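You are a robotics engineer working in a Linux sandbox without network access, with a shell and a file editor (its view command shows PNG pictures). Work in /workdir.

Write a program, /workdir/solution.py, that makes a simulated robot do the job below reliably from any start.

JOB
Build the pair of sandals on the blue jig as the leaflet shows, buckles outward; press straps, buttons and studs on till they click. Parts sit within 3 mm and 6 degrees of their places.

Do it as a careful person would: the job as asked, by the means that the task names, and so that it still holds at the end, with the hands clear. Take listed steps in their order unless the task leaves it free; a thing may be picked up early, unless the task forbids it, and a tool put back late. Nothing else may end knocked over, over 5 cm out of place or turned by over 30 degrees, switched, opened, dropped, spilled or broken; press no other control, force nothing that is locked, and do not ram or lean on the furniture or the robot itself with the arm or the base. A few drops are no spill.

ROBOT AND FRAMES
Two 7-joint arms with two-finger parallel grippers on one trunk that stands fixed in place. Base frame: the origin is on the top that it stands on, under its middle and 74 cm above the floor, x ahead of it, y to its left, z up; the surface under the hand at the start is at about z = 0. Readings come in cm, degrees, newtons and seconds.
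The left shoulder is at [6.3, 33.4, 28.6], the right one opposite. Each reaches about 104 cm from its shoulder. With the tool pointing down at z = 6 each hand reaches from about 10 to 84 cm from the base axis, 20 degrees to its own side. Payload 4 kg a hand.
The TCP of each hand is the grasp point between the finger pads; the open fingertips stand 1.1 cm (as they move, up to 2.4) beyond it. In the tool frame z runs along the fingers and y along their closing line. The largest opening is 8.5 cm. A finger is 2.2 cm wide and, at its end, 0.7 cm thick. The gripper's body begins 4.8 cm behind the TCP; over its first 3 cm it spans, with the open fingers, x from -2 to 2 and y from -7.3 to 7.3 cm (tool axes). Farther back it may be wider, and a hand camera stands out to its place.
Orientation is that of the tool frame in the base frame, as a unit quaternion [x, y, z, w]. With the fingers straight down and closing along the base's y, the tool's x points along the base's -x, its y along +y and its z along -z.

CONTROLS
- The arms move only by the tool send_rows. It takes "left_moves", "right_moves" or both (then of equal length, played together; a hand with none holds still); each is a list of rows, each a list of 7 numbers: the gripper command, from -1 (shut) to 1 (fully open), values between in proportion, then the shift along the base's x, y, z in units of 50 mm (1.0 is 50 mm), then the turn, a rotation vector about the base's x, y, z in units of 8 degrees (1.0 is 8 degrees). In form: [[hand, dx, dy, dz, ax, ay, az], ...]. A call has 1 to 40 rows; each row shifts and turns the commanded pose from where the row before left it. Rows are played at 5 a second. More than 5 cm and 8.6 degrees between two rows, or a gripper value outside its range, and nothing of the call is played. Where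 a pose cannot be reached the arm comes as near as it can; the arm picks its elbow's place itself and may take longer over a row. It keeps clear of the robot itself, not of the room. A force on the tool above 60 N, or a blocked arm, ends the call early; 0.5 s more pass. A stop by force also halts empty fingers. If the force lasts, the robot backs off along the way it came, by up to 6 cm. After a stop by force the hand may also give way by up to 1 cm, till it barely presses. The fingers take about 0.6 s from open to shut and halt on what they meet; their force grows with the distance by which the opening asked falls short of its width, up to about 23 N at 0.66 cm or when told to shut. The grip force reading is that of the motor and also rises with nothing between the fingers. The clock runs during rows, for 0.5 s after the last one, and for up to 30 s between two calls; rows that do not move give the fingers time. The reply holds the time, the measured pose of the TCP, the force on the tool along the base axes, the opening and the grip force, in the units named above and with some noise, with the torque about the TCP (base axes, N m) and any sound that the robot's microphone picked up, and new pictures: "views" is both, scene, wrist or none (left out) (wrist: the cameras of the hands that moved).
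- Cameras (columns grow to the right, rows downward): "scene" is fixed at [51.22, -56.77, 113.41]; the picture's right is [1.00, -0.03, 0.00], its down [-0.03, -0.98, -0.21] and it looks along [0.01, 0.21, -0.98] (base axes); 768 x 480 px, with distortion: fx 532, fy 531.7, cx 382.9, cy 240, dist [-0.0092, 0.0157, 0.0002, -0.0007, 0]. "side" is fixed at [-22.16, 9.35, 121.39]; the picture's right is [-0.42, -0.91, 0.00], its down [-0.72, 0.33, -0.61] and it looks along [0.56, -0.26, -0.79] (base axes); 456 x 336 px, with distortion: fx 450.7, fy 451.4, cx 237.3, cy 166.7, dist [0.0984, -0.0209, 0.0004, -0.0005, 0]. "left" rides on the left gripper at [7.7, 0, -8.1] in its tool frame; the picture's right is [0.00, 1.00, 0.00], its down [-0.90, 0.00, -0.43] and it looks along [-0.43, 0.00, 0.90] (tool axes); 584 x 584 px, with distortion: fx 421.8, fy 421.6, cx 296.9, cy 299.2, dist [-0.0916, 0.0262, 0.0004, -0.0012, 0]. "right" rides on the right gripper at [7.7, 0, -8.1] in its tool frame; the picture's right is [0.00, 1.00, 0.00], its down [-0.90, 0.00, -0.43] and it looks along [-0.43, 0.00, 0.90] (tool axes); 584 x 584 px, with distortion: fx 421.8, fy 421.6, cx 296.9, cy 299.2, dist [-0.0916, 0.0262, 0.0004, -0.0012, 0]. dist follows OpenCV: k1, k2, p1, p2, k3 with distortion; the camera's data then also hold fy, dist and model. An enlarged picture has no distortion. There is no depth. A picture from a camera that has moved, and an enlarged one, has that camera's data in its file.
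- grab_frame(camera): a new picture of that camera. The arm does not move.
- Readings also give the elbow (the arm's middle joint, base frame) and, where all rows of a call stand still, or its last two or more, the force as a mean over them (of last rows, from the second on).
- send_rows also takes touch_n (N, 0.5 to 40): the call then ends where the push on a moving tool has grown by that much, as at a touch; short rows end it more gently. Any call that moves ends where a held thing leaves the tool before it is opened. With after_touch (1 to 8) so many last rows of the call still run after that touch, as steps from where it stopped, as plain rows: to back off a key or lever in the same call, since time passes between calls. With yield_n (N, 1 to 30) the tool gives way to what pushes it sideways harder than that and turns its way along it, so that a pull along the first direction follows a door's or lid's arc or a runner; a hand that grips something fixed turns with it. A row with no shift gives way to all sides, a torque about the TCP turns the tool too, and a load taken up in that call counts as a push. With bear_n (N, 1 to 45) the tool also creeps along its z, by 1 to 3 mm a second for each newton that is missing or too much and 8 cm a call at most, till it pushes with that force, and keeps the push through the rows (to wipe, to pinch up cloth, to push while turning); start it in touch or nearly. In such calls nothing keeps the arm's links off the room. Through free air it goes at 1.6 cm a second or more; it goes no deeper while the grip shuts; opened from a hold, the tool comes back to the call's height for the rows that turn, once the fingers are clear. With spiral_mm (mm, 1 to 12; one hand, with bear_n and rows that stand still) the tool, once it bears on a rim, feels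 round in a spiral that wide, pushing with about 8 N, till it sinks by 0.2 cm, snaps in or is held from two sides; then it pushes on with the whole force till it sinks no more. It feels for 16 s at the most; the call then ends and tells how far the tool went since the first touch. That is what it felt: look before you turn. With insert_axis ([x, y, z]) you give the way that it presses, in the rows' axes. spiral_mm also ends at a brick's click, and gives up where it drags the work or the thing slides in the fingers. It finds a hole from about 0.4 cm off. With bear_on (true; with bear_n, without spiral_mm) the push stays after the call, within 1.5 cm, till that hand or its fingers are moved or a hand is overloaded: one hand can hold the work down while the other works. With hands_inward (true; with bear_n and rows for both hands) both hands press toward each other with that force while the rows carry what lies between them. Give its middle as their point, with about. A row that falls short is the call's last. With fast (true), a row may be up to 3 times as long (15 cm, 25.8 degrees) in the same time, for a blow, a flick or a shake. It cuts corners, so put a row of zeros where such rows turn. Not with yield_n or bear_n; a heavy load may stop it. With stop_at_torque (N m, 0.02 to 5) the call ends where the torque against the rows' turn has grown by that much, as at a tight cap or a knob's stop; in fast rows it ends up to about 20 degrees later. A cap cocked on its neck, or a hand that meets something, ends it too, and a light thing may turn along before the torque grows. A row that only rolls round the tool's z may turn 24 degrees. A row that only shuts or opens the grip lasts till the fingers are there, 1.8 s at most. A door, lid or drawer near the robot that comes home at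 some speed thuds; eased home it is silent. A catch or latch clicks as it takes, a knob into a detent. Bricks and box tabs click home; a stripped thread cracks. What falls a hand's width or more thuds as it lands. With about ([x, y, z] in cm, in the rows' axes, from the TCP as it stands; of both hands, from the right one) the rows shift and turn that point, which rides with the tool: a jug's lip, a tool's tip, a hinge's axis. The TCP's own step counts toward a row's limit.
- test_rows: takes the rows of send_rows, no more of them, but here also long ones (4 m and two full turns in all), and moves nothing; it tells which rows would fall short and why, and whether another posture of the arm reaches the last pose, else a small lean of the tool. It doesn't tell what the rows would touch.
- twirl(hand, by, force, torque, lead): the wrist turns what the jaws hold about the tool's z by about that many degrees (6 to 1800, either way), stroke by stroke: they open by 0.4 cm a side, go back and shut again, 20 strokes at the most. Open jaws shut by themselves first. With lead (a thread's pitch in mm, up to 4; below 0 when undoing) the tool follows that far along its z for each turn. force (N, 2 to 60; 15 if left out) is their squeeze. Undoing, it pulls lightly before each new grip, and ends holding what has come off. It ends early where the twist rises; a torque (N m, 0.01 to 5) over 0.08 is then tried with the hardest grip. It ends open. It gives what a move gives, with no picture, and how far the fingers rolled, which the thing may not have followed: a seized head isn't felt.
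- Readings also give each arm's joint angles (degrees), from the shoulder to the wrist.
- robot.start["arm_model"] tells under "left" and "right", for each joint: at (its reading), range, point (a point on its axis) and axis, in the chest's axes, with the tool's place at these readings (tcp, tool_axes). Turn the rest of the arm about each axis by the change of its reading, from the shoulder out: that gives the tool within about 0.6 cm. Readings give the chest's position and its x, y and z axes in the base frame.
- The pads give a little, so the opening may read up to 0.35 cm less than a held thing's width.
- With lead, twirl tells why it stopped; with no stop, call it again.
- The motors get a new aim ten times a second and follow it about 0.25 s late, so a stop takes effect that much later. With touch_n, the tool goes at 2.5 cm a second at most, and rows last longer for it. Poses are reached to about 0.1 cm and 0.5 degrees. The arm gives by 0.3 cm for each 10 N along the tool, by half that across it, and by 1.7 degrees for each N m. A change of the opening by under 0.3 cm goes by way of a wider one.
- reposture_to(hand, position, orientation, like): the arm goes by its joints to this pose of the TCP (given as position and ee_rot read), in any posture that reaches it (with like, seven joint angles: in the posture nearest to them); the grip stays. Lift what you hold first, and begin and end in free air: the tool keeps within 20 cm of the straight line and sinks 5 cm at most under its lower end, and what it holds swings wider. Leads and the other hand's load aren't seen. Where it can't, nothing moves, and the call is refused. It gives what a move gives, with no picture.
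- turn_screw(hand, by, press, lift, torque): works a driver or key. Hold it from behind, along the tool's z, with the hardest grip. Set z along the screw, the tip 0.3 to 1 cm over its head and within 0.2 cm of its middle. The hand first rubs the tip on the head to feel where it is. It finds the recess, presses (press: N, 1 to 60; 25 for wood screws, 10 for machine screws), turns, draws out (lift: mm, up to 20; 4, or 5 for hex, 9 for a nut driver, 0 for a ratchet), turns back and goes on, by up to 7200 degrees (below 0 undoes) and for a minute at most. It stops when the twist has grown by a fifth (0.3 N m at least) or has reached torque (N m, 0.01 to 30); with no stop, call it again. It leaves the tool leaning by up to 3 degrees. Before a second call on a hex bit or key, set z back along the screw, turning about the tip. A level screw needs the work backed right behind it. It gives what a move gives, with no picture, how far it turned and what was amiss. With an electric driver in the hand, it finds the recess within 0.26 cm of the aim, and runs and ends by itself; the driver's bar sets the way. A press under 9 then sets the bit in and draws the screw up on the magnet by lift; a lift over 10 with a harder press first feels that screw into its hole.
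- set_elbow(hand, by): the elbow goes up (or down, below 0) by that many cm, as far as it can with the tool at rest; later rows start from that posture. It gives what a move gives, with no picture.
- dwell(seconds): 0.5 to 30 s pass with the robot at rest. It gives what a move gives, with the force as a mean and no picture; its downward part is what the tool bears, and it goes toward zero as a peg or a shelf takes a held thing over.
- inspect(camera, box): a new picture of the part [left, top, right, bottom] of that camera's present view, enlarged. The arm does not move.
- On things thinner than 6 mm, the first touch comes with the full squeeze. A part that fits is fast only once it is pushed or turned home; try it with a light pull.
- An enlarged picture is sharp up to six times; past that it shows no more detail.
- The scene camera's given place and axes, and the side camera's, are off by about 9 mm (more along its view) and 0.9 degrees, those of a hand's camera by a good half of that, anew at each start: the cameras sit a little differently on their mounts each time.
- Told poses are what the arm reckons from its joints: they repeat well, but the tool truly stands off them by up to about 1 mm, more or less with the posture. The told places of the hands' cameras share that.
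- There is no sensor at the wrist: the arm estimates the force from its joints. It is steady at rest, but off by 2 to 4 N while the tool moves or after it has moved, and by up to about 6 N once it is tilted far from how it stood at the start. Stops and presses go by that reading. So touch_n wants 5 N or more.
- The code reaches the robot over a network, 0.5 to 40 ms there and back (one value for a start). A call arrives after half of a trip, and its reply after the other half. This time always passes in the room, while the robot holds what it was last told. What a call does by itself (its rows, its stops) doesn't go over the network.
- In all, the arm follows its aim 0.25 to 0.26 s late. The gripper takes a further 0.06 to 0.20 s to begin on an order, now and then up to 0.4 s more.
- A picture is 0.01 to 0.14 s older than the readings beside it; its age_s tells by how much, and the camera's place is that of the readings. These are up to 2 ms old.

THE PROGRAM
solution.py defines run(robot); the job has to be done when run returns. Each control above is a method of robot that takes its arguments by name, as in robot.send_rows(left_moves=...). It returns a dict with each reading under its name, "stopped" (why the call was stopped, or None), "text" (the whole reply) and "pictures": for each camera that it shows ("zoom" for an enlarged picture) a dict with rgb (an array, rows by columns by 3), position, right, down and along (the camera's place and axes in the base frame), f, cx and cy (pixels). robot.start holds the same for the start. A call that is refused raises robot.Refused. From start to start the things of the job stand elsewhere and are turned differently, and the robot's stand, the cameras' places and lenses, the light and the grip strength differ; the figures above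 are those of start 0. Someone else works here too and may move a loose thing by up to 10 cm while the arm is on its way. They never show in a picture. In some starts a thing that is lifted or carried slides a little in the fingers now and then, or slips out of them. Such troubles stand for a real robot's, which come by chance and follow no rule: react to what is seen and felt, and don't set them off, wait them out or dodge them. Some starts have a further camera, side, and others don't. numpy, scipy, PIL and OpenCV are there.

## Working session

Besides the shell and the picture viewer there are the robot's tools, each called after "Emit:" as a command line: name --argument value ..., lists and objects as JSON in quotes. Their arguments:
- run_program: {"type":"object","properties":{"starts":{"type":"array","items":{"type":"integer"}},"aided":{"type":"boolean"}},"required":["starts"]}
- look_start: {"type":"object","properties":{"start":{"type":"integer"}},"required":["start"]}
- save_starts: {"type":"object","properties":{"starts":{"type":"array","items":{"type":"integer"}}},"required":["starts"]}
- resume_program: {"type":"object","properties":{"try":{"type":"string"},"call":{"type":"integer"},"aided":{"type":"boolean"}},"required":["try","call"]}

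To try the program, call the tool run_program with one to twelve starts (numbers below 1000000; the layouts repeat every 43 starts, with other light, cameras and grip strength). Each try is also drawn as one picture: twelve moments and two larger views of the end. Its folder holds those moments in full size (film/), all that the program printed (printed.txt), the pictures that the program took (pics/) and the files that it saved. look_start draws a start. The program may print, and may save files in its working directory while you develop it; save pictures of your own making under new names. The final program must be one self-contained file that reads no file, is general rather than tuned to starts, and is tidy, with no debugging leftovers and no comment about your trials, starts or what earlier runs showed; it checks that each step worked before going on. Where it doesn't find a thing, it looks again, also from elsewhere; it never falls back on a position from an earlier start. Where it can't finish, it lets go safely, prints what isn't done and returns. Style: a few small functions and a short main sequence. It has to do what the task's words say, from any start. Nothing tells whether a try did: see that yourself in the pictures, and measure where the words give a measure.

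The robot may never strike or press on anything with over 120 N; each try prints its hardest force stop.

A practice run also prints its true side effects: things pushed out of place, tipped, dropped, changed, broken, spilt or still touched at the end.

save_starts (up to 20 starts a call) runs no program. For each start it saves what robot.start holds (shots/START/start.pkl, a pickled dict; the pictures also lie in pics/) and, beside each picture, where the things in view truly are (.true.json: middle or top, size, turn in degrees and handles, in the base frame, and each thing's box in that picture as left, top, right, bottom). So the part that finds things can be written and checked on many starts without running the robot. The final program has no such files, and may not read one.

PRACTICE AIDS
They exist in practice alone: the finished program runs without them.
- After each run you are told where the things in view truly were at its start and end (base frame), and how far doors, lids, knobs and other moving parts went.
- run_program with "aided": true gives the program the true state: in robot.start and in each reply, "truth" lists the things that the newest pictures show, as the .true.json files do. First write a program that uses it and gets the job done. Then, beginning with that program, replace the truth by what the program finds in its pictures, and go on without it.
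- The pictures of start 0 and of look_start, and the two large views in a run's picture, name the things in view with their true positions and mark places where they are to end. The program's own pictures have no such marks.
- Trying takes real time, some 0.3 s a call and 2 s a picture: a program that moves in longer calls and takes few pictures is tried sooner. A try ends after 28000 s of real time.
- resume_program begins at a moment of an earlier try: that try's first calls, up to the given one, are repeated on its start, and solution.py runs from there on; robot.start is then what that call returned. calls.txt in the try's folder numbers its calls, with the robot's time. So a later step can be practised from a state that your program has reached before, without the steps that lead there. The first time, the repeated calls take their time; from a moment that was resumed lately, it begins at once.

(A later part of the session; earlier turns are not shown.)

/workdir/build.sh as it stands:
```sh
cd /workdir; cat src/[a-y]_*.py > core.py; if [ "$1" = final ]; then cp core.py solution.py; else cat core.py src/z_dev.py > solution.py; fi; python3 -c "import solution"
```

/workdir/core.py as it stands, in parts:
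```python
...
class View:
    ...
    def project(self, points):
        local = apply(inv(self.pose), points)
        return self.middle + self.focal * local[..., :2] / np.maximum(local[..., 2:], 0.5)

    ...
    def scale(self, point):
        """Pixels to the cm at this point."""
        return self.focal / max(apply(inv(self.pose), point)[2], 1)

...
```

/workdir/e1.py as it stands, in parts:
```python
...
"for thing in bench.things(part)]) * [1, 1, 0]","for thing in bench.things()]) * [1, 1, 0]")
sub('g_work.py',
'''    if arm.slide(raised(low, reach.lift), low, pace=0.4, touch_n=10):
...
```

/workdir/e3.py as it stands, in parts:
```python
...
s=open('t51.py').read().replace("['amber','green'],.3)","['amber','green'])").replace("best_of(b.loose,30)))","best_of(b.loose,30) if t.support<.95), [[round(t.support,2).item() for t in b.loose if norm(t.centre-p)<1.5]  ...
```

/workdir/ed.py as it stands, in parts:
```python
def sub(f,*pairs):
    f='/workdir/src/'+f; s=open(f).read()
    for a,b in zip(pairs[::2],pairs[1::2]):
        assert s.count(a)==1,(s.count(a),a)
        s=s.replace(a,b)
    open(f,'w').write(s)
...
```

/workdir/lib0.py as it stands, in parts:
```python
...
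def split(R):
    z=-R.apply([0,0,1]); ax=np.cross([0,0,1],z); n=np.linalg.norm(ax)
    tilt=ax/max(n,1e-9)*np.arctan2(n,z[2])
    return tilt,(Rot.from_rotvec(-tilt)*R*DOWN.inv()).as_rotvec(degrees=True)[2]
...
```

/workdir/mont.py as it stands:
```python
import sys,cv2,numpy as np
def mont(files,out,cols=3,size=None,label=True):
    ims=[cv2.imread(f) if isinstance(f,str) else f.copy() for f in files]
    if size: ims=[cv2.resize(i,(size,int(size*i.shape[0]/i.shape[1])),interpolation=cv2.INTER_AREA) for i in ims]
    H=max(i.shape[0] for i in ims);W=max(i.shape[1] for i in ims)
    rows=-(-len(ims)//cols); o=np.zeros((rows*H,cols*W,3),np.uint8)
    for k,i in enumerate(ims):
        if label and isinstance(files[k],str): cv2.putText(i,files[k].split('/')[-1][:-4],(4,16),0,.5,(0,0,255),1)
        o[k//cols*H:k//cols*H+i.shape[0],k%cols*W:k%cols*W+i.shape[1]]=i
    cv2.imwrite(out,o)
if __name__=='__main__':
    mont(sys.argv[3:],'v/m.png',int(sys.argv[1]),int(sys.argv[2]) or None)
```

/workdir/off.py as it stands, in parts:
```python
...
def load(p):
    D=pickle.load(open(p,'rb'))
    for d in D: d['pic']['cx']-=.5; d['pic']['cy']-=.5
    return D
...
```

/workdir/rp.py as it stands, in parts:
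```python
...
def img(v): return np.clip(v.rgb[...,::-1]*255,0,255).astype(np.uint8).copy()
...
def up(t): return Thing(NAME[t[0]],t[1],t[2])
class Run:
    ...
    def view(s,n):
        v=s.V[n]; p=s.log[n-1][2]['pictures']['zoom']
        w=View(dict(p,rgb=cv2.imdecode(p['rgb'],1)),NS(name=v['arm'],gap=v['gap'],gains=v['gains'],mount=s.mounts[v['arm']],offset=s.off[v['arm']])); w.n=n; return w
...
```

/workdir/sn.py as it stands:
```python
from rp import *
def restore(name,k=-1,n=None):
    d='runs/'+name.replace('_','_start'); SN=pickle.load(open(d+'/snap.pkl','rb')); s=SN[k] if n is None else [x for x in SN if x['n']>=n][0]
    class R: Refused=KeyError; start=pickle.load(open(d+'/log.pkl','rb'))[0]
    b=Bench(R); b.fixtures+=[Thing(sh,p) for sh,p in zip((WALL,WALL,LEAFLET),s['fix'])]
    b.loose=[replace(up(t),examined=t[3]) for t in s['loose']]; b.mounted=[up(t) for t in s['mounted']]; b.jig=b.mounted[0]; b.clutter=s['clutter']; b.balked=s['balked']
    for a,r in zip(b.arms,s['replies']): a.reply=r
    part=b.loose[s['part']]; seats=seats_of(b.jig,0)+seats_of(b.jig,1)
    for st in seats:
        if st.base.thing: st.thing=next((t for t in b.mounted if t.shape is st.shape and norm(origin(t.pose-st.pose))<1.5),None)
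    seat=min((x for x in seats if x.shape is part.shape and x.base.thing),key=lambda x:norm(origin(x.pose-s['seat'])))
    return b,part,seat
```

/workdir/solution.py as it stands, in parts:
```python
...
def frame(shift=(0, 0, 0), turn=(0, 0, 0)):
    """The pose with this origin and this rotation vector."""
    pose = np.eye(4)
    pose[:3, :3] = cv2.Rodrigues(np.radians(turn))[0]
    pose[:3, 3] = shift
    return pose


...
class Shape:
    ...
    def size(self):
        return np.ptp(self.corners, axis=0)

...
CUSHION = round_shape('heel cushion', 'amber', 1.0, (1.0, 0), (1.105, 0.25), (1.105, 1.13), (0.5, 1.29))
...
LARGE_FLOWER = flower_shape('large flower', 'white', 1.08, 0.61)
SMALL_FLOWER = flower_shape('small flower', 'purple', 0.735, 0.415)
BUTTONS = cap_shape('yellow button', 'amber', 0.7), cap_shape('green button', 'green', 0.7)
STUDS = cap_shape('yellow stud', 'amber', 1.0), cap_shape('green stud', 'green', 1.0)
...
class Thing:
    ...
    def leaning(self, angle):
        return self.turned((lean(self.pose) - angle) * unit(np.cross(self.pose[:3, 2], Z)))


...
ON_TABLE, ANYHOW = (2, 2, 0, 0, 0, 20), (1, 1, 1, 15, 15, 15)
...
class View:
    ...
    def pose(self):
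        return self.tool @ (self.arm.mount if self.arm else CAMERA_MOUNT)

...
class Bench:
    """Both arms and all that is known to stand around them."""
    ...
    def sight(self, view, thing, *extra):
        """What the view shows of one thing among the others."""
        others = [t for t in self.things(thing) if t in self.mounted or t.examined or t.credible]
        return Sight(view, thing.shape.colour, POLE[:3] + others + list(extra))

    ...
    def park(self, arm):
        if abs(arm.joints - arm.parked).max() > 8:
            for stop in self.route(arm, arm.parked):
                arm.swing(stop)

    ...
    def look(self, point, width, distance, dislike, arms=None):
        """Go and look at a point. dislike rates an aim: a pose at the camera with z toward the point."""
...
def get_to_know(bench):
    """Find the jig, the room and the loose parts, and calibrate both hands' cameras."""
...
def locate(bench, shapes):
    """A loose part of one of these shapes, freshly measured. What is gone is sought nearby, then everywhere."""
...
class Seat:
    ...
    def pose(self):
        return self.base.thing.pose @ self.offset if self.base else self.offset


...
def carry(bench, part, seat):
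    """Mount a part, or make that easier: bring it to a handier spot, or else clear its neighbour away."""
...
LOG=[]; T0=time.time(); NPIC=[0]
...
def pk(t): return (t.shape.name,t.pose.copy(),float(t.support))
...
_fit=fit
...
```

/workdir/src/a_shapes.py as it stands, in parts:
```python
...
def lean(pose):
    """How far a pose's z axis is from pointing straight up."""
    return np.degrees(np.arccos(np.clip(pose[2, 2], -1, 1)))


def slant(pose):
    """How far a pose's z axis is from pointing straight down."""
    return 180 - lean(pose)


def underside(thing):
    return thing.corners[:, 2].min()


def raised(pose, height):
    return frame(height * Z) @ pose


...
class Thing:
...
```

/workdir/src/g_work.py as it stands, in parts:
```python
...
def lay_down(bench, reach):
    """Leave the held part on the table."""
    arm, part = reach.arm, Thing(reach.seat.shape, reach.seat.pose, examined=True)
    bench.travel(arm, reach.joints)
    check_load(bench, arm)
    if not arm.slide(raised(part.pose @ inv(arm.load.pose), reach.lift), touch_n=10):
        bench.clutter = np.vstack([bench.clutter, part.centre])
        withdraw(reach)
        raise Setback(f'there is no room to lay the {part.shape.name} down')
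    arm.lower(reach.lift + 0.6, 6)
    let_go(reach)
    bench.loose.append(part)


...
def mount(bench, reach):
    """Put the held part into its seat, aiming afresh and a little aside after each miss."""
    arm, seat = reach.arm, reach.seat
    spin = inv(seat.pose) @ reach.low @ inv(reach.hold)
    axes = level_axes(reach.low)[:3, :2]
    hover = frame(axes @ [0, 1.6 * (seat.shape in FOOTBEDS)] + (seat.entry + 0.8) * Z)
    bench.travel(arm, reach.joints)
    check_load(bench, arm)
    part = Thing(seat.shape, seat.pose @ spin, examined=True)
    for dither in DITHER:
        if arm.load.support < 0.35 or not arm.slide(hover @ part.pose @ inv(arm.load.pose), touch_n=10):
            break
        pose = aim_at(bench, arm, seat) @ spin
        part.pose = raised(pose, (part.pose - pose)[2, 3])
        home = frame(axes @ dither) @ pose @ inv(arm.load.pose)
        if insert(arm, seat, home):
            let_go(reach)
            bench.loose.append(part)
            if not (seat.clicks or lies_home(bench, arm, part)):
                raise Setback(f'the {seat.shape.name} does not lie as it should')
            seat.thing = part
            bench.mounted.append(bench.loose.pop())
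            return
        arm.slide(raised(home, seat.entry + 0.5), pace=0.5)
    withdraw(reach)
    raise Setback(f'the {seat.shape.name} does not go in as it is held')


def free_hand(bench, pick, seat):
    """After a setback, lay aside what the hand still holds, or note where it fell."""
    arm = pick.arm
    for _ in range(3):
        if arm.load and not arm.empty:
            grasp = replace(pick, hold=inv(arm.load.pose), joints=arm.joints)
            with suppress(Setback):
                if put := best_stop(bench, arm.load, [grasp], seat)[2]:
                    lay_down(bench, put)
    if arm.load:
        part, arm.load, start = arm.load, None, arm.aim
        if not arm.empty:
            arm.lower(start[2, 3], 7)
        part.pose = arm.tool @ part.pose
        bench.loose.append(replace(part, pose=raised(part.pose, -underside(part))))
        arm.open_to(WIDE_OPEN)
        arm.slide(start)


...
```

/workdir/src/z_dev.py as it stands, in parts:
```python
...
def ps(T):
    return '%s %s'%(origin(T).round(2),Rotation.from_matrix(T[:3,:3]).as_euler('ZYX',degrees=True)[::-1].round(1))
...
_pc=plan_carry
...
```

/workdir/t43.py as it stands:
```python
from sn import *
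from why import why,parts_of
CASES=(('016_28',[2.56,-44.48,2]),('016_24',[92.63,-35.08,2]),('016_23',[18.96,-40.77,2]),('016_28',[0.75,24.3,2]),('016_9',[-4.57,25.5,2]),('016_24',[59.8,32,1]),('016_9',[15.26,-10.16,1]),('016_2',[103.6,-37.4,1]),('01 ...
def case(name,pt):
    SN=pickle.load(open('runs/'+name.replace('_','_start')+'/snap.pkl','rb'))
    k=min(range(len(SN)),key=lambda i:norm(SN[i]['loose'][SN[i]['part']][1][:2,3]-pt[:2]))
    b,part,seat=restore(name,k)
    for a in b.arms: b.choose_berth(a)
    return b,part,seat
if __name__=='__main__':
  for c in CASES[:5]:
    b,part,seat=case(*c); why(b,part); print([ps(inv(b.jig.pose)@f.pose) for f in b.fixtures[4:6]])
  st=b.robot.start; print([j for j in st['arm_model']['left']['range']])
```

```bash
cd /workdir && cat t48.py t40.py lg.sh sh2.py | head -80
```

```text
from rp import *
import sys
for d in sorted(glob.glob('runs/%s_*'%sys.argv[1])):
    r=Run(d[5:]); out=[]; last={}
    for f in r.fits:
        if f['who']=='make_out' and len(f['sights'])==2:
            t=up(f['b']); T=r.log[f['n']-1][2].get('truth') or []
            T=[x for x in T if norm(np.array(x.get('centre',[0,0,99]))-t.centre)<2.5 and 'tilt' in x and x['name'].split()[-1]==t.shape.name.split()[-1]]
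            if T and t.support>t.shape.credible and abs(T[0]['tilt']-lean(t.pose))>12: out.append('%s#%d %d/%d'%(''.join(w[:3] for w in t.shape.name.split()),f['n'],T[0]['tilt'],lean(t.pose)))
    fl={(x['name'],x['tilt']) for n,k,q in r.log[-150:] if isinstance(q,dict) for x in q.get('truth') or [] if x.get('tilt',0)>5}
    print(d[14:],out[:6],fl)
from rp import *
import sys
def where(name,pt,lo=0,hi=1e9,w=14,maxn=4):
    r=Run(name.replace('_','_start')); ims=[]
    for n in sorted(r.V):
        if not lo<=n<=hi: continue
        v=r.view(n); u=v.project(np.array(pt,float))
        if apply(inv(v.pose),pt)[2]>1 and (0<u).all() and (u<v.rgb.shape[0]).all():
            h=int(v.scale(pt)*w/2); im=cv2.getRectSubPix(img(v),(2*h,2*h),tuple(u.tolist())); im=cv2.resize(im,(400,400)); cv2.putText(im,'%d s%.1f %s'%(n,v.scale(pt),u.round()),(2,20),0,.65,(0,255,255),2); ims.append(im)
    return ims[:maxn]
if __name__=='__main__':
    a=where('016_26',[32.3,44.6,0.6],0,330); b=where('016_2',[20.5,6.3,0.6],0,60)
    print(len(a),len(b)); mont(a+b,'v/m.png',4,400)
    r=Run('016_start2')
    for n in 257,289:
        f=[f for f in r.fits if f['n']==n][-1]; print([(t[0],t[1][:3,3].round(1),round(t[2],2)) for t in f['sights'][0][1] if 'strap' in t[0]])
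# sh lg.sh run 'pattern' before after max [all]
if [ -n "$6" ]; then F='XXXX'; else F='^   #'; fi
grep -vE "$F" runs/$(echo $1 | sed 's/_/_start/')/log.txt | sed -E 's/ +/ /g; s/\[ /[/g; s/ \]/]/g; s/\[-?0\. -?0\. (-?[0-9.]+)\]/y\1/g' | grep -B${3:-0} -A${4:-0} -m${5:-99} -E "$2" | cut -c1-150
from rp import *
import sys
ims=[];R={}
for a in sys.argv[1:]:
    if '_' in a: r=R.setdefault(a,None) or Run(a.replace('_','_start')); continue
    ims.append(r.show(int(a),True))
mont(ims,'v/m.png',min(len(ims),4),400)
```

```bash
cd /workdir && cat > e5.py <<'EOF'
from ed import *
sub('g_work.py',"Thing(reach.seat.shape, reach.seat.pose, examined=True)","Thing(reach.seat.shape, reach.seat.pose, 1.0, examined=True)",
"Thing(seat.shape, seat.pose @ spin, examined=True)","Thing(seat.shape, seat.pose @ spin, 1.0, examined=True)",
"bench.loose.append(replace(part, pose=raised(part.pose, -underside(part))))","bench.loose.append(Thing(part.shape, raised(part.pose, -underside(part)), 1.0, examined=True))")
EOF
python3 e5.py; sed -i "s/b.balked=s\['balked'\]/b.balked=s['balked']; b.cloth=s.get('cloth',b.cloth)/" sn.py; sh build.sh
cat > t52.py <<'EOF'
from t43 import *
for c in CASES:
    b,part,seat=case(*c); t=time.time()
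    for tt in (-.35,-.65,-.95):
        b.tightest=tt; pick,put=S._pc(b,part,seat)
        if pick: break
    print(c[0],part.shape.name,ps(part.pose),tt,pick and (pick.arm.name,round(slant(pick.low)),pick.grip.width,round(pick.cost),round(put.cost),round(lean(put.seat.pose))),round(time.time()-t))
EOF
python3 t52.py; python3 - <<'EOF'
import pickle
st,L=pickle.load(open('/workdir/runs/016_start6/log.pkl','rb'))
print([x for x in st['truth'] if 'flower' in x['name'] or 'cushion' in x['name']][:3])
EOF
```

```text
016_28 right toe strap [  2.56 -44.48   0.  ] [ 0.  -0.  87.5] -0.95 ('right', 58, 0.48, 2343, 83, 72) 4
016_24 right toe strap [ 92.63 -35.08  -0.  ] [-0.  -0.  19.7] -0.65 ('right', 40, 0.48, 747, 210, 0) 4
016_23 right heel strap [ 18.96 -40.77   3.45] [  99.6  -55.4 -103. ] -0.35 ('right', 34, 1.5, 1601, 142, 72) 13
016_28 left heel strap [ 0.75 24.3   3.46] [89.8  0.1 78.1] -0.35 ('left', 49, 0.4, 572, 221, 0) 2
016_9 left heel strap [-4.57 25.48  2.5 ] [ 75.9 -50.2  15.7] -0.35 ('left', 53, 1.5, 556, 211, 0) 3
016_24 left middle strap [59.78 32.05  0.8 ] [ 90.    9.7 -44.9] -0.95 None 1
016_9 heel cushion [ 15.26 -10.16   0.18] [ 79.1   5.6 179.8] -0.95 ('left', 11, 2.21, 2081, 93, 72) 2
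016_2 right toe strap [103.6  -37.38   0.8 ] [ 91.2  -7.5 -38.3] -0.95 None 0
016_14 left footbed [32.89 28.91  1.14] [  3.  -26.3 -94.2] -0.65 ('left', 51, 4.15, 687, 297, 0) 1
016_20 right heel strap [ 40.48 -19.5    0.75] [ -89.9    6.1 -133.5] -0.35 ('left', 6, 0.4, 1476, 112, 72) 3
[{'name': 'heel cushion', 'centre': [9.1, -4.5, 0.6], 'size': [2.2, 2.2, 1.3], 'yaw': 52.0, 'tilt': 0, 'foot_top_z': [0.0, 1.3]}, {'name': 'large flower', 'centre': [58.2, 8.3, 2.0], 'size': [3.2, 3.2, 0.5], 'yaw': -70.0, 'tilt': 0, 'foot_top_z': [1.7, 2.2]}, {'name': 'small flower', 'centre': [56.2, 13.9, 2.0], 'size': [2.3, 2.3, 0.5], 'yaw': -70.0, 'tilt': 0, 'foot_top_z': [1.7, 2.2]}]
```

```bash
cd /workdir && cat > z_exp.py <<'EOF'
def top_view(bench,thing):
    return bench.look(thing.centre, thing.shape.size[0]+2, 19, lambda aim: 600*norm(np.cross(aim[:3,2],thing.pose[:3,2])))
def true_tilt(part):
    T=[x for x in LOG[-1][2].get('truth') or [] if 'tilt' in x and 'centre' in x and norm(np.array(x['centre'])-part.centre)<1.3 and x['name'].split()[-1]==part.shape.name.split()[-1]]
    return T[0]['tilt'] if T else None
def flip(t): t.pose=t.pose@frame(t.shape.size[2]*Z,180*X)
def _run(robot):
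    global DROP; DROP=0
    bench=Bench(robot); get_to_know(bench)
    for shape in [CUSHION,LARGE_FLOWER,SMALL_FLOWER,BUTTONS[0],STUDS[0]]:
        flipping=True
        try:
          for k in range(8):
            part=locate(bench,[shape]); tilt=true_tilt(part)
            if abs(part.pose[2,2])>0.7:
                v=top_view(bench,part); s=bench.sight(v,part); t2=true_tilt(part); tilt=tilt if t2 is None else t2
                FITS.append(dict(who='top',a=pk(part),b=pk(_fit(part,[s],ON_TABLE,0.3)),sights=[(v.n,s.others)],n=v.n,tilt=tilt))
                if tilt is not None and (tilt>90)!=(lean(part.pose)>90): flip(part)
                if lean(part.pose)<6: part.pose=part.leaning(0).pose
                print('TOP #%d'%v.n,shape.name,tilt,round(lean(part.pose)))
                if lean(part.pose)>90: flipping=False
                elif not flipping or k>4: break
            else: print('SIDE',shape.name,tilt,round(lean(part.pose)))
            if flipping: flip(part)
            try: carry(bench,part,None)
            except Setback as e: print('Setback:',e)
        except (Setback,KeyError) as e: print('Not done',shape.name,e)
    for arm in bench.arms: bench.park(arm)
EOF
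sh build.sh; cat z_exp.py >> solution.py; python3 -c "import solution"
```

```text
(no output)
```

Emit:
run_program --starts '[2,26,5,21,1,14,12,28]' --aided true

```text
start 2: the program ran to its end; ended at 1764 s after 817 calls; force stops 0; side effects: sd daisy r on the floor; picture: runs/017_start2/film.png
truly, at the start (base frame, cm): left sandal sole middle [26.9, -31.4, 1.2], turned -165.0 degrees; left footbed middle [30.9, -7.1, 2.0], turned -58.0 degrees; heel cushion middle [30.2, 3.4, 0.6], turned -53.0 degrees; large flower middle [37.0, 6.3, 2.0], turned -51.0 degrees; small flower middle [33.2, 11.0, 2.0], turned -51.0 degrees; right sandal sole middle [65.6, -42.9, 1.2], turned -47.0 degrees; right footbed middle [73.4, -49.6, 2.0], turned -47.0 degrees; heel cushion middle [49.4, -45.5, 0.6], turned -36.0 degrees; large flower middle [85.9, -43.8, 2.0], turned -23.0 degrees; small flower middle [91.4, -46.2, 2.0], turned -23.0 degrees; left toe strap middle [51.0, 4.0, 3.1], turned -127.0 degrees; left middle strap middle [45.4, -8.0, 3.4], turned 42.0 degrees; left heel strap middle [38.6, -16.7, 2.6], turned -179.0 degrees; flower button middle [20.5, 6.3, 0.6], turned 87.0 degrees; strap stud middle [57.0, -0.9, 0.6], turned -161.0 degrees; right toe strap middle [95.5, -37.0, 3.1], turned 145.0 degrees
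truly, at the end (base frame, cm): left sandal sole middle [26.9, -31.4, 1.2], turned -165.0 degrees; left footbed middle [30.9, -7.1, 2.0], turned -58.0 degrees; heel cushion middle [47.8, -70.3, 0.6], turned 13.0 degrees; large flower middle [54.3, -55.6, 1.6], turned 147.0 degrees; small flower middle [36.9, -43.7, 0.3], turned -139.0 degrees; right sandal sole middle [65.6, -42.9, 1.2], turned -47.0 degrees; right footbed middle [73.4, -49.6, 2.0], turned -47.0 degrees; heel cushion middle [49.4, -45.5, 0.6], turned -36.0 degrees; large flower middle [36.2, -66.7, -73.7], turned -77.0 degrees; small flower middle [91.4, -46.2, 2.0], turned -23.0 degrees; left toe strap middle [51.0, 4.0, 3.1], turned -127.0 degrees; left middle strap middle [45.4, -8.0, 3.4], turned 42.0 degrees; left heel strap middle [38.6, -16.7, 2.6], turned -179.0 degrees; flower button middle [21.0, 7.1, 0.6], turned 109.0 degrees; strap stud middle [37.9, -60.3, 1.0], turned 105.0 degrees; right toe strap middle [95.5, -37.0, 3.1], turned 145.0 degrees
Setback: the yellow stud is no longer where it was
Setback: the yellow stud is no longer where it was
Setback: the yellow stud is no longer where it was
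Setback: the yellow stud is no longer where it was
END sim 1764 real 2262 cpu 355 pics 288

start 26: the program ran to its end; ended at 1749 s after 753 calls; force stops 0; side effects: none; picture: runs/017_start26/film.png
truly, at the start (base frame, cm): left sandal sole middle [46.0, 15.1, 1.2], turned 94.0 degrees; left footbed middle [32.6, 25.3, 2.0], turned -90.0 degrees; heel cushion middle [32.3, 44.6, 0.6], turned -163.0 degrees; large flower middle [50.2, 25.1, 2.0], turned -110.0 degrees; small flower middle [52.2, 30.7, 2.0], turned -110.0 degrees; right sandal sole middle [32.8, -18.9, 1.2], turned 90.0 degrees; right footbed middle [22.8, -33.9, 2.0], turned -117.0 degrees; heel cushion middle [55.1, -41.4, 0.6], turned 4.0 degrees; large flower middle [42.9, -34.5, 2.0], turned -95.0 degrees; small flower middle [42.4, -40.5, 2.0], turned -95.0 degrees; left toe strap middle [17.3, 37.1, 3.1], turned -112.0 degrees; left middle strap middle [26.8, 40.5, 3.4], turned -53.0 degrees; left heel strap middle [9.4, 9.5, 2.6], turned 29.0 degrees; flower button middle [14.1, -2.7, 0.6], turned 180.0 degrees; strap stud middle [44.0, 31.1, 0.6], turned 17.0 degrees; right toe strap middle [64.6, -32.5, 3.1], turned -66.0 degrees
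truly, at the end (base frame, cm): left sandal sole middle [46.0, 15.1, 1.2], turned 94.0 degrees; left footbed middle [32.6, 25.3, 2.0], turned -90.0 degrees; heel cushion middle [32.3, 44.6, 0.6], turned -163.0 degrees; large flower middle [35.9, 33.8, 0.3], turned -46.0 degrees; small flower middle [43.3, 23.9, 0.3], turned -128.0 degrees; right sandal sole middle [32.8, -18.9, 1.2], turned 90.0 degrees; right footbed middle [22.8, -33.9, 2.0], turned -117.0 degrees; heel cushion middle [51.0, -6.6, 0.6], turned -15.0 degrees; large flower middle [42.9, -34.5, 2.0], turned -95.0 degrees; small flower middle [42.4, -40.5, 2.0], turned -95.0 degrees; left toe strap middle [17.3, 37.1, 3.1], turned -112.0 degrees; left middle strap middle [26.8, 40.5, 3.4], turned -53.0 degrees; left heel strap middle [9.4, 9.5, 2.6], turned 29.0 degrees; flower button middle [15.9, 14.3, 0.7], turned -127.0 degrees; strap stud middle [57.4, 37.5, 0.6], turned 97.0 degrees; right toe strap middle [64.6, -32.5, 3.1], turned -66.0 degrees
Setback: the fingers missed the yellow button
Setback: the yellow stud is no longer where it was
Setback: the yellow stud is no longer where it was
Setback: the yellow stud is no longer where it was
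END sim 1749 real 2164 cpu 285 pics 230

start 5: the program ran to its end; ended at 1515 s after 676 calls; force stops 0; side effects: sd stud l on the floor; picture: runs/017_start5/film.png
truly, at the start (base frame, cm): left sandal sole middle [27.7, -9.1, 1.2], turned 139.0 degrees; left footbed middle [25.2, 1.8, 2.0], turned -48.0 degrees; heel cushion middle [21.4, 15.8, 0.6], turned -107.0 degrees; large flower middle [32.5, 12.4, 2.0], turned -53.0 degrees; small flower middle [28.9, 17.2, 2.0], turned -53.0 degrees; right sandal sole middle [55.5, -32.2, 1.2], turned -46.0 degrees; right footbed middle [59.7, -43.3, 2.0], turned -55.0 degrees; heel cushion middle [70.5, -15.9, 0.6], turned 105.0 degrees; large flower middle [74.7, -29.0, 2.0], turned -23.0 degrees; small flower middle [80.2, -31.3, 2.0], turned -23.0 degrees; left toe strap middle [18.6, 24.6, 3.1], turned -22.0 degrees; left middle strap middle [12.7, 2.9, 3.4], turned -135.0 degrees; left heel strap middle [40.0, 22.2, 2.6], turned 12.0 degrees; flower button middle [8.6, 13.6, 0.6], turned 162.0 degrees; strap stud middle [40.8, 13.5, 0.6], turned 109.0 degrees; right toe strap middle [59.4, -15.5, 3.1], turned -42.0 degrees
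truly, at the end (base frame, cm): left sandal sole middle [27.7, -9.1, 1.2], turned 139.0 degrees; left footbed middle [25.2, 1.8, 2.0], turned -48.0 degrees; heel cushion middle [47.5, -66.6, 0.6], turned -89.0 degrees; large flower middle [46.2, -44.1, 0.3], turned -94.0 degrees; small flower middle [47.5, 4.9, 0.3], turned 96.0 degrees; right sandal sole middle [55.5, -32.2, 1.2], turned -46.0 degrees; right footbed middle [59.7, -43.3, 2.0], turned -55.0 degrees; heel cushion middle [70.5, -15.9, 0.6], turned 105.0 degrees; large flower middle [74.7, -29.0, 2.0], turned -23.0 degrees; small flower middle [80.2, -31.3, 2.0], turned -23.0 degrees; left toe strap middle [18.6, 24.6, 3.1], turned -22.0 degrees; left middle strap middle [12.7, 2.9, 3.4], turned -135.0 degrees; left heel strap middle [40.0, 22.2, 2.6], turned 12.0 degrees; flower button middle [41.8, -52.6, 0.6], turned 8.0 degrees; strap stud middle [-201.8, -38.9, -73.0], turned -4.0 degrees; right toe strap middle [59.4, -15.5, 3.1], turned -42.0 degrees
Setback: the small flower is no longer where it was
Setback: the yellow button is no longer where it was
Setback: the fingers missed the yellow button
Not done yellow stud the yellow stud is nowhere to be seen
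END sim 1515 real 1952 cpu 246 pics 222

start 21: the program ran to its end; ended at 1499 s after 689 calls; force stops 0; side effects: none; picture: runs/017_start21/film.png
truly, at the start (base frame, cm): left sandal sole middle [15.6, -17.6, 1.2], turned -63.0 degrees; left footbed middle [32.0, -3.0, 2.0], turned -81.0 degrees; heel cushion middle [39.6, 11.8, 0.6], turned -4.0 degrees; large flower middle [48.7, -4.8, 2.0], turned -97.0 degrees; small flower middle [49.5, 1.2, 2.0], turned -97.0 degrees; right sandal sole middle [32.1, -52.2, 1.2], turned -85.0 degrees; right footbed middle [27.9, -65.8, 2.0], turned -76.0 degrees; heel cushion middle [34.2, -73.6, 0.6], turned -94.0 degrees; large flower middle [51.8, -63.3, 2.0], turned -91.0 degrees; small flower middle [51.7, -69.3, 2.0], turned -91.0 degrees; left toe strap middle [12.1, -2.8, 3.1], turned 5.0 degrees; left middle strap middle [33.9, 9.5, 3.4], turned 51.0 degrees; left heel strap middle [12.8, 10.0, 2.6], turned 151.0 degrees; flower button middle [57.3, -3.5, 0.6], turned -34.0 degrees; strap stud middle [44.5, -12.1, 0.6], turned -149.0 degrees; right toe strap middle [47.7, -50.3, 3.1], turned 178.0 degrees
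truly, at the end (base frame, cm): left sandal sole middle [15.6, -17.6, 1.2], turned -63.0 degrees; left footbed middle [32.0, -3.0, 2.0], turned -81.0 degrees; heel cushion middle [43.3, 5.6, 0.6], turned 111.0 degrees; large flower middle [39.2, -12.3, 0.3], turned -167.0 degrees; small flower middle [49.5, 1.2, 2.0], turned -97.0 degrees; right sandal sole middle [32.1, -52.2, 1.2], turned -85.0 degrees; right footbed middle [27.9, -65.8, 2.0], turned -76.0 degrees; heel cushion middle [34.2, -73.6, 0.6], turned -94.0 degrees; large flower middle [53.2, -21.7, 0.3], turned -23.0 degrees; small flower middle [64.2, 11.6, 1.1], turned -137.0 degrees; left toe strap middle [12.1, -2.8, 3.1], turned 5.0 degrees; left middle strap middle [33.9, 9.5, 3.4], turned 51.0 degrees; left heel strap middle [12.8, 10.0, 2.6], turned 151.0 degrees; flower button middle [57.2, -4.6, 0.6], turned -144.0 degrees; strap stud middle [41.2, -4.4, 1.0], turned 99.0 degrees; right toe strap middle [47.7, -50.3, 3.1], turned 178.0 degrees
Setback: the yellow stud is no longer where it was
Setback: the yellow stud is no longer where it was
Setback: the yellow stud is no longer where it was
Setback: the yellow stud is no longer where it was
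END sim 1499 real 1846 cpu 178 pics 193

start 1: the program ran to its end; ended at 1598 s after 705 calls; force stops 0; side effects: none; picture: runs/017_start1/film.png
truly, at the start (base frame, cm): left sandal sole middle [38.2, -14.0, 1.2], turned -42.0 degrees; left footbed middle [31.1, -4.2, 2.0], turned -66.0 degrees; heel cushion middle [67.4, -12.3, 0.6], turned 165.0 degrees; large flower middle [39.4, 7.7, 2.0], turned -45.0 degrees; small flower middle [35.1, 11.9, 2.0], turned -45.0 degrees; right sandal sole middle [47.1, -50.0, 1.2], turned 50.0 degrees; right footbed middle [77.1, -51.5, 2.0], turned -50.0 degrees; heel cushion middle [68.7, -22.5, 0.6], turned -75.0 degrees; large flower middle [89.0, -40.4, 2.0], turned -7.0 degrees; small flower middle [95.0, -41.1, 2.0], turned -7.0 degrees; left toe strap middle [20.8, -35.6, 3.1], turned -2.0 degrees; left middle strap middle [15.7, -10.7, 3.4], turned 82.0 degrees; left heel strap middle [34.7, -37.8, 2.6], turned 100.0 degrees; flower button middle [55.6, -0.7, 0.6], turned -140.0 degrees; strap stud middle [50.0, 3.1, 0.6], turned -64.0 degrees; right toe strap middle [76.8, -26.3, 3.1], turned 96.0 degrees
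truly, at the end (base frame, cm): left sandal sole middle [38.2, -14.0, 1.2], turned -42.0 degrees; left footbed middle [31.1, -4.2, 2.0], turned -66.0 degrees; heel cushion middle [67.4, -12.3, 0.6], turned 165.0 degrees; large flower middle [43.9, -68.6, 0.3], turned 0.0 degrees; small flower middle [51.9, -74.5, 0.3], turned -118.0 degrees; right sandal sole middle [47.1, -50.0, 1.2], turned 50.0 degrees; right footbed middle [77.1, -51.5, 2.0], turned -50.0 degrees; heel cushion middle [50.8, -5.0, 0.6], turned -84.0 degrees; large flower middle [89.0, -40.4, 2.0], turned -7.0 degrees; small flower middle [32.4, -66.5, 0.3], turned -64.0 degrees; left toe strap middle [20.8, -35.6, 3.1], turned -2.0 degrees; left middle strap middle [15.7, -10.7, 3.4], turned 82.0 degrees; left heel strap middle [34.7, -37.8, 2.6], turned 100.0 degrees; flower button middle [42.1, 18.1, 0.7], turned 44.0 degrees; strap stud middle [49.8, 10.6, 0.6], turned -112.0 degrees; right toe strap middle [76.8, -26.3, 3.1], turned 96.0 degrees
Setback: the fingers missed the yellow button
Setback: the fingers missed the yellow button
Setback: the yellow stud is no longer where it was
Setback: the yellow stud is no longer where it was
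END sim 1598 real 1964 cpu 204 pics 183

start 14: the program ran to its end; ended at 1381 s after 561 calls; force stops 0; side effects: none; picture: runs/017_start14/film.png
truly, at the start (base frame, cm): left sandal sole middle [26.9, 16.9, 1.2], turned 87.0 degrees; left footbed middle [33.7, 26.6, 2.0], turned -88.0 degrees; heel cushion middle [17.2, 2.3, 0.6], turned -26.0 degrees; large flower middle [37.4, 34.4, 2.0], turned -109.0 degrees; small flower middle [39.4, 40.1, 2.0], turned -109.0 degrees; right sandal sole middle [33.0, -21.3, 1.2], turned -94.0 degrees; right footbed middle [34.4, -31.1, 2.0], turned -92.0 degrees; heel cushion middle [31.3, -40.1, 0.6], turned 13.0 degrees; large flower middle [46.8, -34.8, 2.0], turned -92.0 degrees; small flower middle [46.6, -40.8, 2.0], turned -92.0 degrees; left toe strap middle [49.2, 25.2, 3.1], turned -179.0 degrees; left middle strap middle [49.4, 15.9, 3.4], turned -27.0 degrees; left heel strap middle [29.0, 38.9, 2.6], turned -7.0 degrees; flower button middle [4.2, 15.7, 0.6], turned 73.0 degrees; strap stud middle [52.3, -7.8, 0.6], turned -62.0 degrees; right toe strap middle [10.8, -41.0, 3.1], turned -170.0 degrees
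truly, at the end (base frame, cm): left sandal sole middle [26.9, 16.9, 1.2], turned 87.0 degrees; left footbed middle [33.7, 26.6, 2.0], turned -88.0 degrees; heel cushion middle [17.2, 2.3, 0.6], turned -26.0 degrees; large flower middle [37.4, 34.4, 2.0], turned -109.0 degrees; small flower middle [57.8, 36.8, 0.3], turned -80.0 degrees; right sandal sole middle [33.0, -21.3, 1.2], turned -94.0 degrees; right footbed middle [34.4, -31.1, 2.0], turned -92.0 degrees; heel cushion middle [51.1, -14.6, 0.6], turned -97.0 degrees; large flower middle [57.2, 33.6, 0.3], turned 147.0 degrees; small flower middle [46.6, -40.8, 2.0], turned -92.0 degrees; left toe strap middle [49.2, 25.2, 3.1], turned -179.0 degrees; left middle strap middle [49.4, 15.9, 3.4], turned -27.0 degrees; left heel strap middle [29.0, 38.9, 2.6], turned -7.0 degrees; flower button middle [57.2, 29.4, 0.6], turned -6.0 degrees; strap stud middle [13.1, -6.6, 0.6], turned -70.0 degrees; right toe strap middle [10.8, -41.0, 3.1], turned -170.0 degrees
Setback: the fingers missed the heel cushion
Setback: the fingers missed the heel cushion
Setback: the yellow stud is no longer where it was
END sim 1381 real 1705 cpu 194 pics 159

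start 12: the program ran to its end; ended at 1438 s after 610 calls; force stops 0; side effects: none; picture: runs/017_start12/film.png
truly, at the start (base frame, cm): left sandal sole middle [23.4, -34.1, 1.2], turned 161.0 degrees; left footbed middle [30.0, -1.8, 2.0], turned -49.0 degrees; heel cushion middle [50.6, -2.4, 0.6], turned 12.0 degrees; large flower middle [26.6, 12.3, 2.0], turned -10.0 degrees; small flower middle [20.7, 13.3, 2.0], turned -10.0 degrees; right sandal sole middle [57.3, -36.7, 1.2], turned -44.0 degrees; right footbed middle [66.0, -41.4, 2.0], turned -48.0 degrees; heel cushion middle [89.0, -22.8, 0.6], turned 55.0 degrees; large flower middle [76.3, -32.6, 2.0], turned -48.0 degrees; small flower middle [80.3, -37.1, 2.0], turned -48.0 degrees; left toe strap middle [36.8, 21.0, 3.1], turned 90.0 degrees; left middle strap middle [47.8, 2.9, 3.4], turned -168.0 degrees; left heel strap middle [14.8, 2.8, 2.6], turned -34.0 degrees; flower button middle [39.0, 14.2, 0.6], turned -80.0 degrees; strap stud middle [38.0, -8.1, 0.6], turned 9.0 degrees; right toe strap middle [56.6, -52.1, 3.1], turned -18.0 degrees
truly, at the end (base frame, cm): left sandal sole middle [23.4, -34.1, 1.2], turned 161.0 degrees; left footbed middle [30.0, -1.8, 2.0], turned -49.0 degrees; heel cushion middle [50.9, -58.9, 0.6], turned -14.0 degrees; large flower middle [26.6, 12.3, 2.0], turned -10.0 degrees; small flower middle [20.7, 13.3, 2.0], turned -10.0 degrees; right sandal sole middle [57.3, -36.7, 1.2], turned -44.0 degrees; right footbed middle [66.0, -41.4, 2.0], turned -48.0 degrees; heel cushion middle [89.0, -22.8, 0.6], turned 55.0 degrees; large flower middle [38.8, -38.4, 1.6], turned -29.0 degrees; small flower middle [45.9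, -52.5, 0.3], turned 170.0 degrees; left toe strap middle [36.8, 21.0, 3.1], turned 90.0 degrees; left middle strap middle [47.8, 2.9, 3.4], turned -168.0 degrees; left heel strap middle [14.8, 2.8, 2.6], turned -34.0 degrees; flower button middle [46.8, -68.4, 0.6], turned 112.0 degrees; strap stud middle [11.0, -22.3, 0.6], turned -61.0 degrees; right toe strap middle [56.6, -52.1, 3.1], turned -18.0 degrees
Setback: the yellow button is no longer where it was
Setback: the yellow stud is no longer where it was
Setback: the yellow stud is no longer where it was
Setback: the yellow stud is no longer where it was
END sim 1438 real 1785 cpu 209 pics 170

start 28: the program ran to its end; ended at 1658 s after 681 calls; force stops 0; side effects: none; picture: runs/017_start28/film.png
truly, at the start (base frame, cm): left sandal sole middle [10.9, 12.1, 1.2], turned -1.0 degrees; left footbed middle [25.8, 18.7, 2.0], turned -91.0 degrees; heel cushion middle [51.0, 27.0, 0.6], turned 37.0 degrees; large flower middle [42.0, 23.0, 2.0], turned -90.0 degrees; small flower middle [42.0, 29.0, 2.0], turned -90.0 degrees; right sandal sole middle [4.7, -17.2, 1.2], turned -38.0 degrees; right footbed middle [28.7, -39.4, 2.0], turned -87.0 degrees; heel cushion middle [39.4, -23.0, 0.6], turned -58.0 degrees; large flower middle [48.9, -34.5, 2.0], turned -70.0 degrees; small flower middle [50.9, -40.1, 2.0], turned -70.0 degrees; left toe strap middle [34.2, 35.1, 3.1], turned 92.0 degrees; left middle strap middle [46.8, 7.2, 3.4], turned 171.0 degrees; left heel strap middle [22.7, 29.4, 2.6], turned 146.0 degrees; flower button middle [44.6, 15.4, 0.6], turned -78.0 degrees; strap stud middle [36.8, 8.7, 0.6], turned -115.0 degrees; right toe strap middle [2.7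, -44.4, 3.1], turned 88.0 degrees
truly, at the end (base frame, cm): left sandal sole middle [10.9, 12.1, 1.2], turned -1.0 degrees; left footbed middle [25.8, 18.7, 2.0], turned -91.0 degrees; heel cushion middle [51.0, 27.0, 0.6], turned 37.0 degrees; large flower middle [37.3, -26.4, 0.3], turned 121.0 degrees; small flower middle [12.4, -23.7, 0.3], turned 167.0 degrees; right sandal sole middle [4.7, -17.2, 1.2], turned -38.0 degrees; right footbed middle [28.7, -39.4, 2.0], turned -87.0 degrees; heel cushion middle [-5.9, 14.6, 0.6], turned -157.0 degrees; large flower middle [48.9, -34.5, 2.0], turned -70.0 degrees; small flower middle [50.9, -40.1, 2.0], turned -70.0 degrees; left toe strap middle [34.2, 35.1, 3.1], turned 92.0 degrees; left middle strap middle [46.8, 7.2, 3.4], turned 171.0 degrees; left heel strap middle [22.7, 29.4, 2.6], turned 146.0 degrees; flower button middle [22.0, 10.6, 0.6], turned -27.0 degrees; strap stud middle [-6.2, 25.0, 0.6], turned 23.0 degrees; right toe strap middle [2.7, -44.4, 3.1], turned 88.0 degrees
Setback: the fingers missed the yellow button
Setback: the yellow stud is no longer where it was
Setback: the right arm finds no way
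Setback: the right arm finds no way
END sim 1658 real 2025 cpu 170 pics 170
```

```bash
cd /workdir && for s in 2 26 5 21 1 14 12 28; do echo "== $s"; grep -E '^(TOP|SIDE|Setback|Not done|NOPLAN)' runs/017_start$s/log.txt | sed -E 's/TOP #[0-9]+/T/; s/SIDE/S/; s/heel cushion/cu/; s/large flower/LF/; s/small flower/SF/; s/yellow button/bu/; s/yellow stud/st/; s/Setback: the .* is no longer.*/GONE/; s/Setback: the fingers missed.*/MISS/; s/Setback: the .* slipped.*/SLIP/' | tr '\n' ';'; echo; done
```

```text
== 2
T cu 0 0;S cu 91 92;T cu 173 180;S cu 91 92;T cu 0 0;T LF 0 0;SLIP;T LF 0 0;T LF 180 180;GONE;T LF 180 180;Not done LF the large flower is nowhere to be seen;T SF 0 0;T SF 180 180;T SF 180 180;T SF 180 180;S SF 90 90;T SF 0 0;T bu 0 0;MISS;Not done bu the yellow button is nowhere to be seen;T st 0 0;T st 180 180;GONE;T st 180 180;GONE;T st 180 180;GONE;T st 180 180;GONE;T st 180 180;GONE;T st 180 180;GONE;T st 180 180;
== 26
T cu 0 0;S cu 91 89;T cu 173 180;S cu 91 92;T cu 0 0;T LF 0 0;GONE;T LF 0 0;T LF 180 180;T LF 0 0;T SF 0 0;Setback: the right arm met something;T SF 0 0;T SF 180 180;MISS;T SF 180 180;SLIP;T SF 0 0;T bu 0 0;S bu 90 96;T bu 90 9;T bu 173 174;GONE;T bu 173 180;S bu 90 92;S bu 90 90;SLIP;S bu 90 92;MISS;T st 0 0;S st 90 92;T st 0 0;S st 90 89;T st 180 180;GONE;T st 180 180;GONE;T st 180 180;T st 180 180;GONE;
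== 5
T cu 0 0;SLIP;T cu 0 0;S cu 91 92;T cu 180 180;S cu 91 91;T cu 0 0;T LF 0 0;T LF 180 180;SLIP;T LF 0 0;T SF 0 0;GONE;T SF 0 0;T SF 0 0;T SF 0 0;T SF 0 0;T SF 0 0;T bu 0 0;T bu 0 0;S bu 90 88;T bu 179 180;GONE;T bu 179 180;S bu 90 93;MISS;S bu 90 93;T bu 0 0;T st 0 0;SLIP;Not done st the yellow stud is nowhere to be seen;
== 21
T cu 0 0;S cu 91 91;T cu 180 180;S cu 91 92;T cu 0 0;T LF 0 0;SLIP;T LF 0 0;T LF 180 180;T LF 180 180;T LF 180 180;T LF 0 0;T SF 0 0;T SF 180 180;S SF 90 90;T SF 180 180;S SF 90 91;MISS;T SF 0 0;T bu 0 0;SLIP;T bu 0 0;NOPLAN bu [ 62.27 -10.76   1.21] [180.   -0.   -4.8];Setback: neither hand can get at the bu;T bu 0 0;NOPLAN bu [ 62.3  -10.72   1.21] [180.   -0.   -2.3];Setback: neither hand can get at the bu;T bu 0 0;S bu 90 89;T bu 173 180;S bu 90 93;T bu 0 0;T st 0 0;GONE;T st 0 0;GONE;T st 0 0;GONE;T st 0 0;S st 90 91;T st 180 180;T st 180 180;GONE;T st 180 180;SLIP;
== 1
T cu 0 0;NOPLAN cu [ 68.71 -22.52   1.29] [180.    0.    3.1];Setback: neither hand can get at the cu;T cu 0 0;S cu 91 92;T cu 180 180;S cu 91 92;T cu 0 0;T LF 0 0;T LF 180 180;T LF 0 0;T SF 0 0;S SF 90 90;MISS;T SF 0 0;T SF 180 180;S SF 90 90;T SF 180 180;S SF 90 90;MISS;S SF 90 90;T bu 0 0;S bu 90 91;MISS;S bu 90 89;S bu 90 89;MISS;S bu 90 91;MISS;S bu 90 89;S bu 90 93;T bu 180 180;T st 0 0;GONE;T st 0 0;S st 90 90;T st 180 180;T st 180 180;GONE;T st 180 180;S st 90 90;T st 0 0;
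== 14
T cu 0 0;S cu 91 92;T cu 179 180;MISS;T cu 173 180;S cu 91 91;MISS;S cu 91 90;T cu 0 0;T LF 0 0;S LF 90 90;T LF 180 180;T LF 0 0;T SF 0 0;T SF 180 180;T SF 180 180;T SF 0 0;T bu 0 0;S bu 90 89;T bu 179 180;S bu 90 91;T bu 0 0;T st 0 0;S st 90 90;T st 180 180;T st 180 180;GONE;T st 180 180;S st 90 91;T st 0 0;
== 12
T cu 0 0;S cu 91 92;T cu 180 180;S cu 91 90;T cu 0 0;T LF 0 0;T LF 180 180;T LF 0 0;T SF 0 0;S SF 90 90;T SF 180 180;S SF 90 89;T SF 0 0;T bu 0 0;T bu 180 180;GONE;T bu 180 180;GONE;T bu 180 180;GONE;T bu 180 180;GONE;T bu 180 180;T bu 180 180;S bu 90 91;T st 0 0;S st 90 90;T st 180 180;GONE;T st 180 180;GONE;T st 180 180;T st 180 180;GONE;T st 180 180;S st 90 90;
== 28
T cu 0 0;S cu 91 92;T cu 180 180;S cu 91 91;T cu 0 0;T LF 0 0;T LF 180 180;T LF 0 0;T SF 0 0;S SF 90 91;T SF 0 0;T SF 0 0;T SF 0 0;S SF 90 91;T SF 0 0;T bu 0 0;MISS;T bu 0 0;MISS;S bu 90 87;S bu 90 91;T bu 180 180;T bu 179 180;S bu 90 88;S bu 90 92;T st 0 0;GONE;T st 0 0;S st 90 89;Setback: the right arm finds no way;T st 0 0;S st 90 89;Setback: the right arm finds no way;T st 0 0;
```

```bash
cd /workdir && cat > t53.py <<'EOF'
from rp import *
D=[]
for d in sorted(glob.glob('runs/017_*')):
    r=Run(d[5:])
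    for f in r.fits:
        if f['who']=='top':
            v=r.view(f['n']); v.channels={}; D.append((d[14:],f['n'],f['b'],f['tilt'],v))
pickle.dump(D,open('top.pkl','wb'))
ims=[]
for nm in ('heel cushion','large flower','small flower','yellow button','yellow stud'):
  for fl in (0,1):
    L=[x for x in D if x[2][0]==nm and x[3] is not None and (x[3]>90)==fl]; seen=set(); row=[]
    for s,n,t,tilt,v in L[::-1]:
        if s in seen: continue
        seen.add(s); t=up(t); h=int(v.scale(t.centre)*(t.shape.size[0]+.5)); im=cv2.resize(cv2.getRectSubPix(img(v),(h,h),tuple(v.project(t.centre).tolist())),(180,180),interpolation=cv2.INTER_AREA); cv2.putText(im,'%s %d'%(s,tilt),(2,14),0,.45,(0,0,255)); row.append(im)
    ims+=row+[np.zeros((180,180,3),np.uint8)]*(8-len(row))
mont(ims[:48],'v/m.png',8,180); mont(ims[48:],'v/m2.png',8,180)
EOF
python3 t53.py
```

```text
(no output)
```

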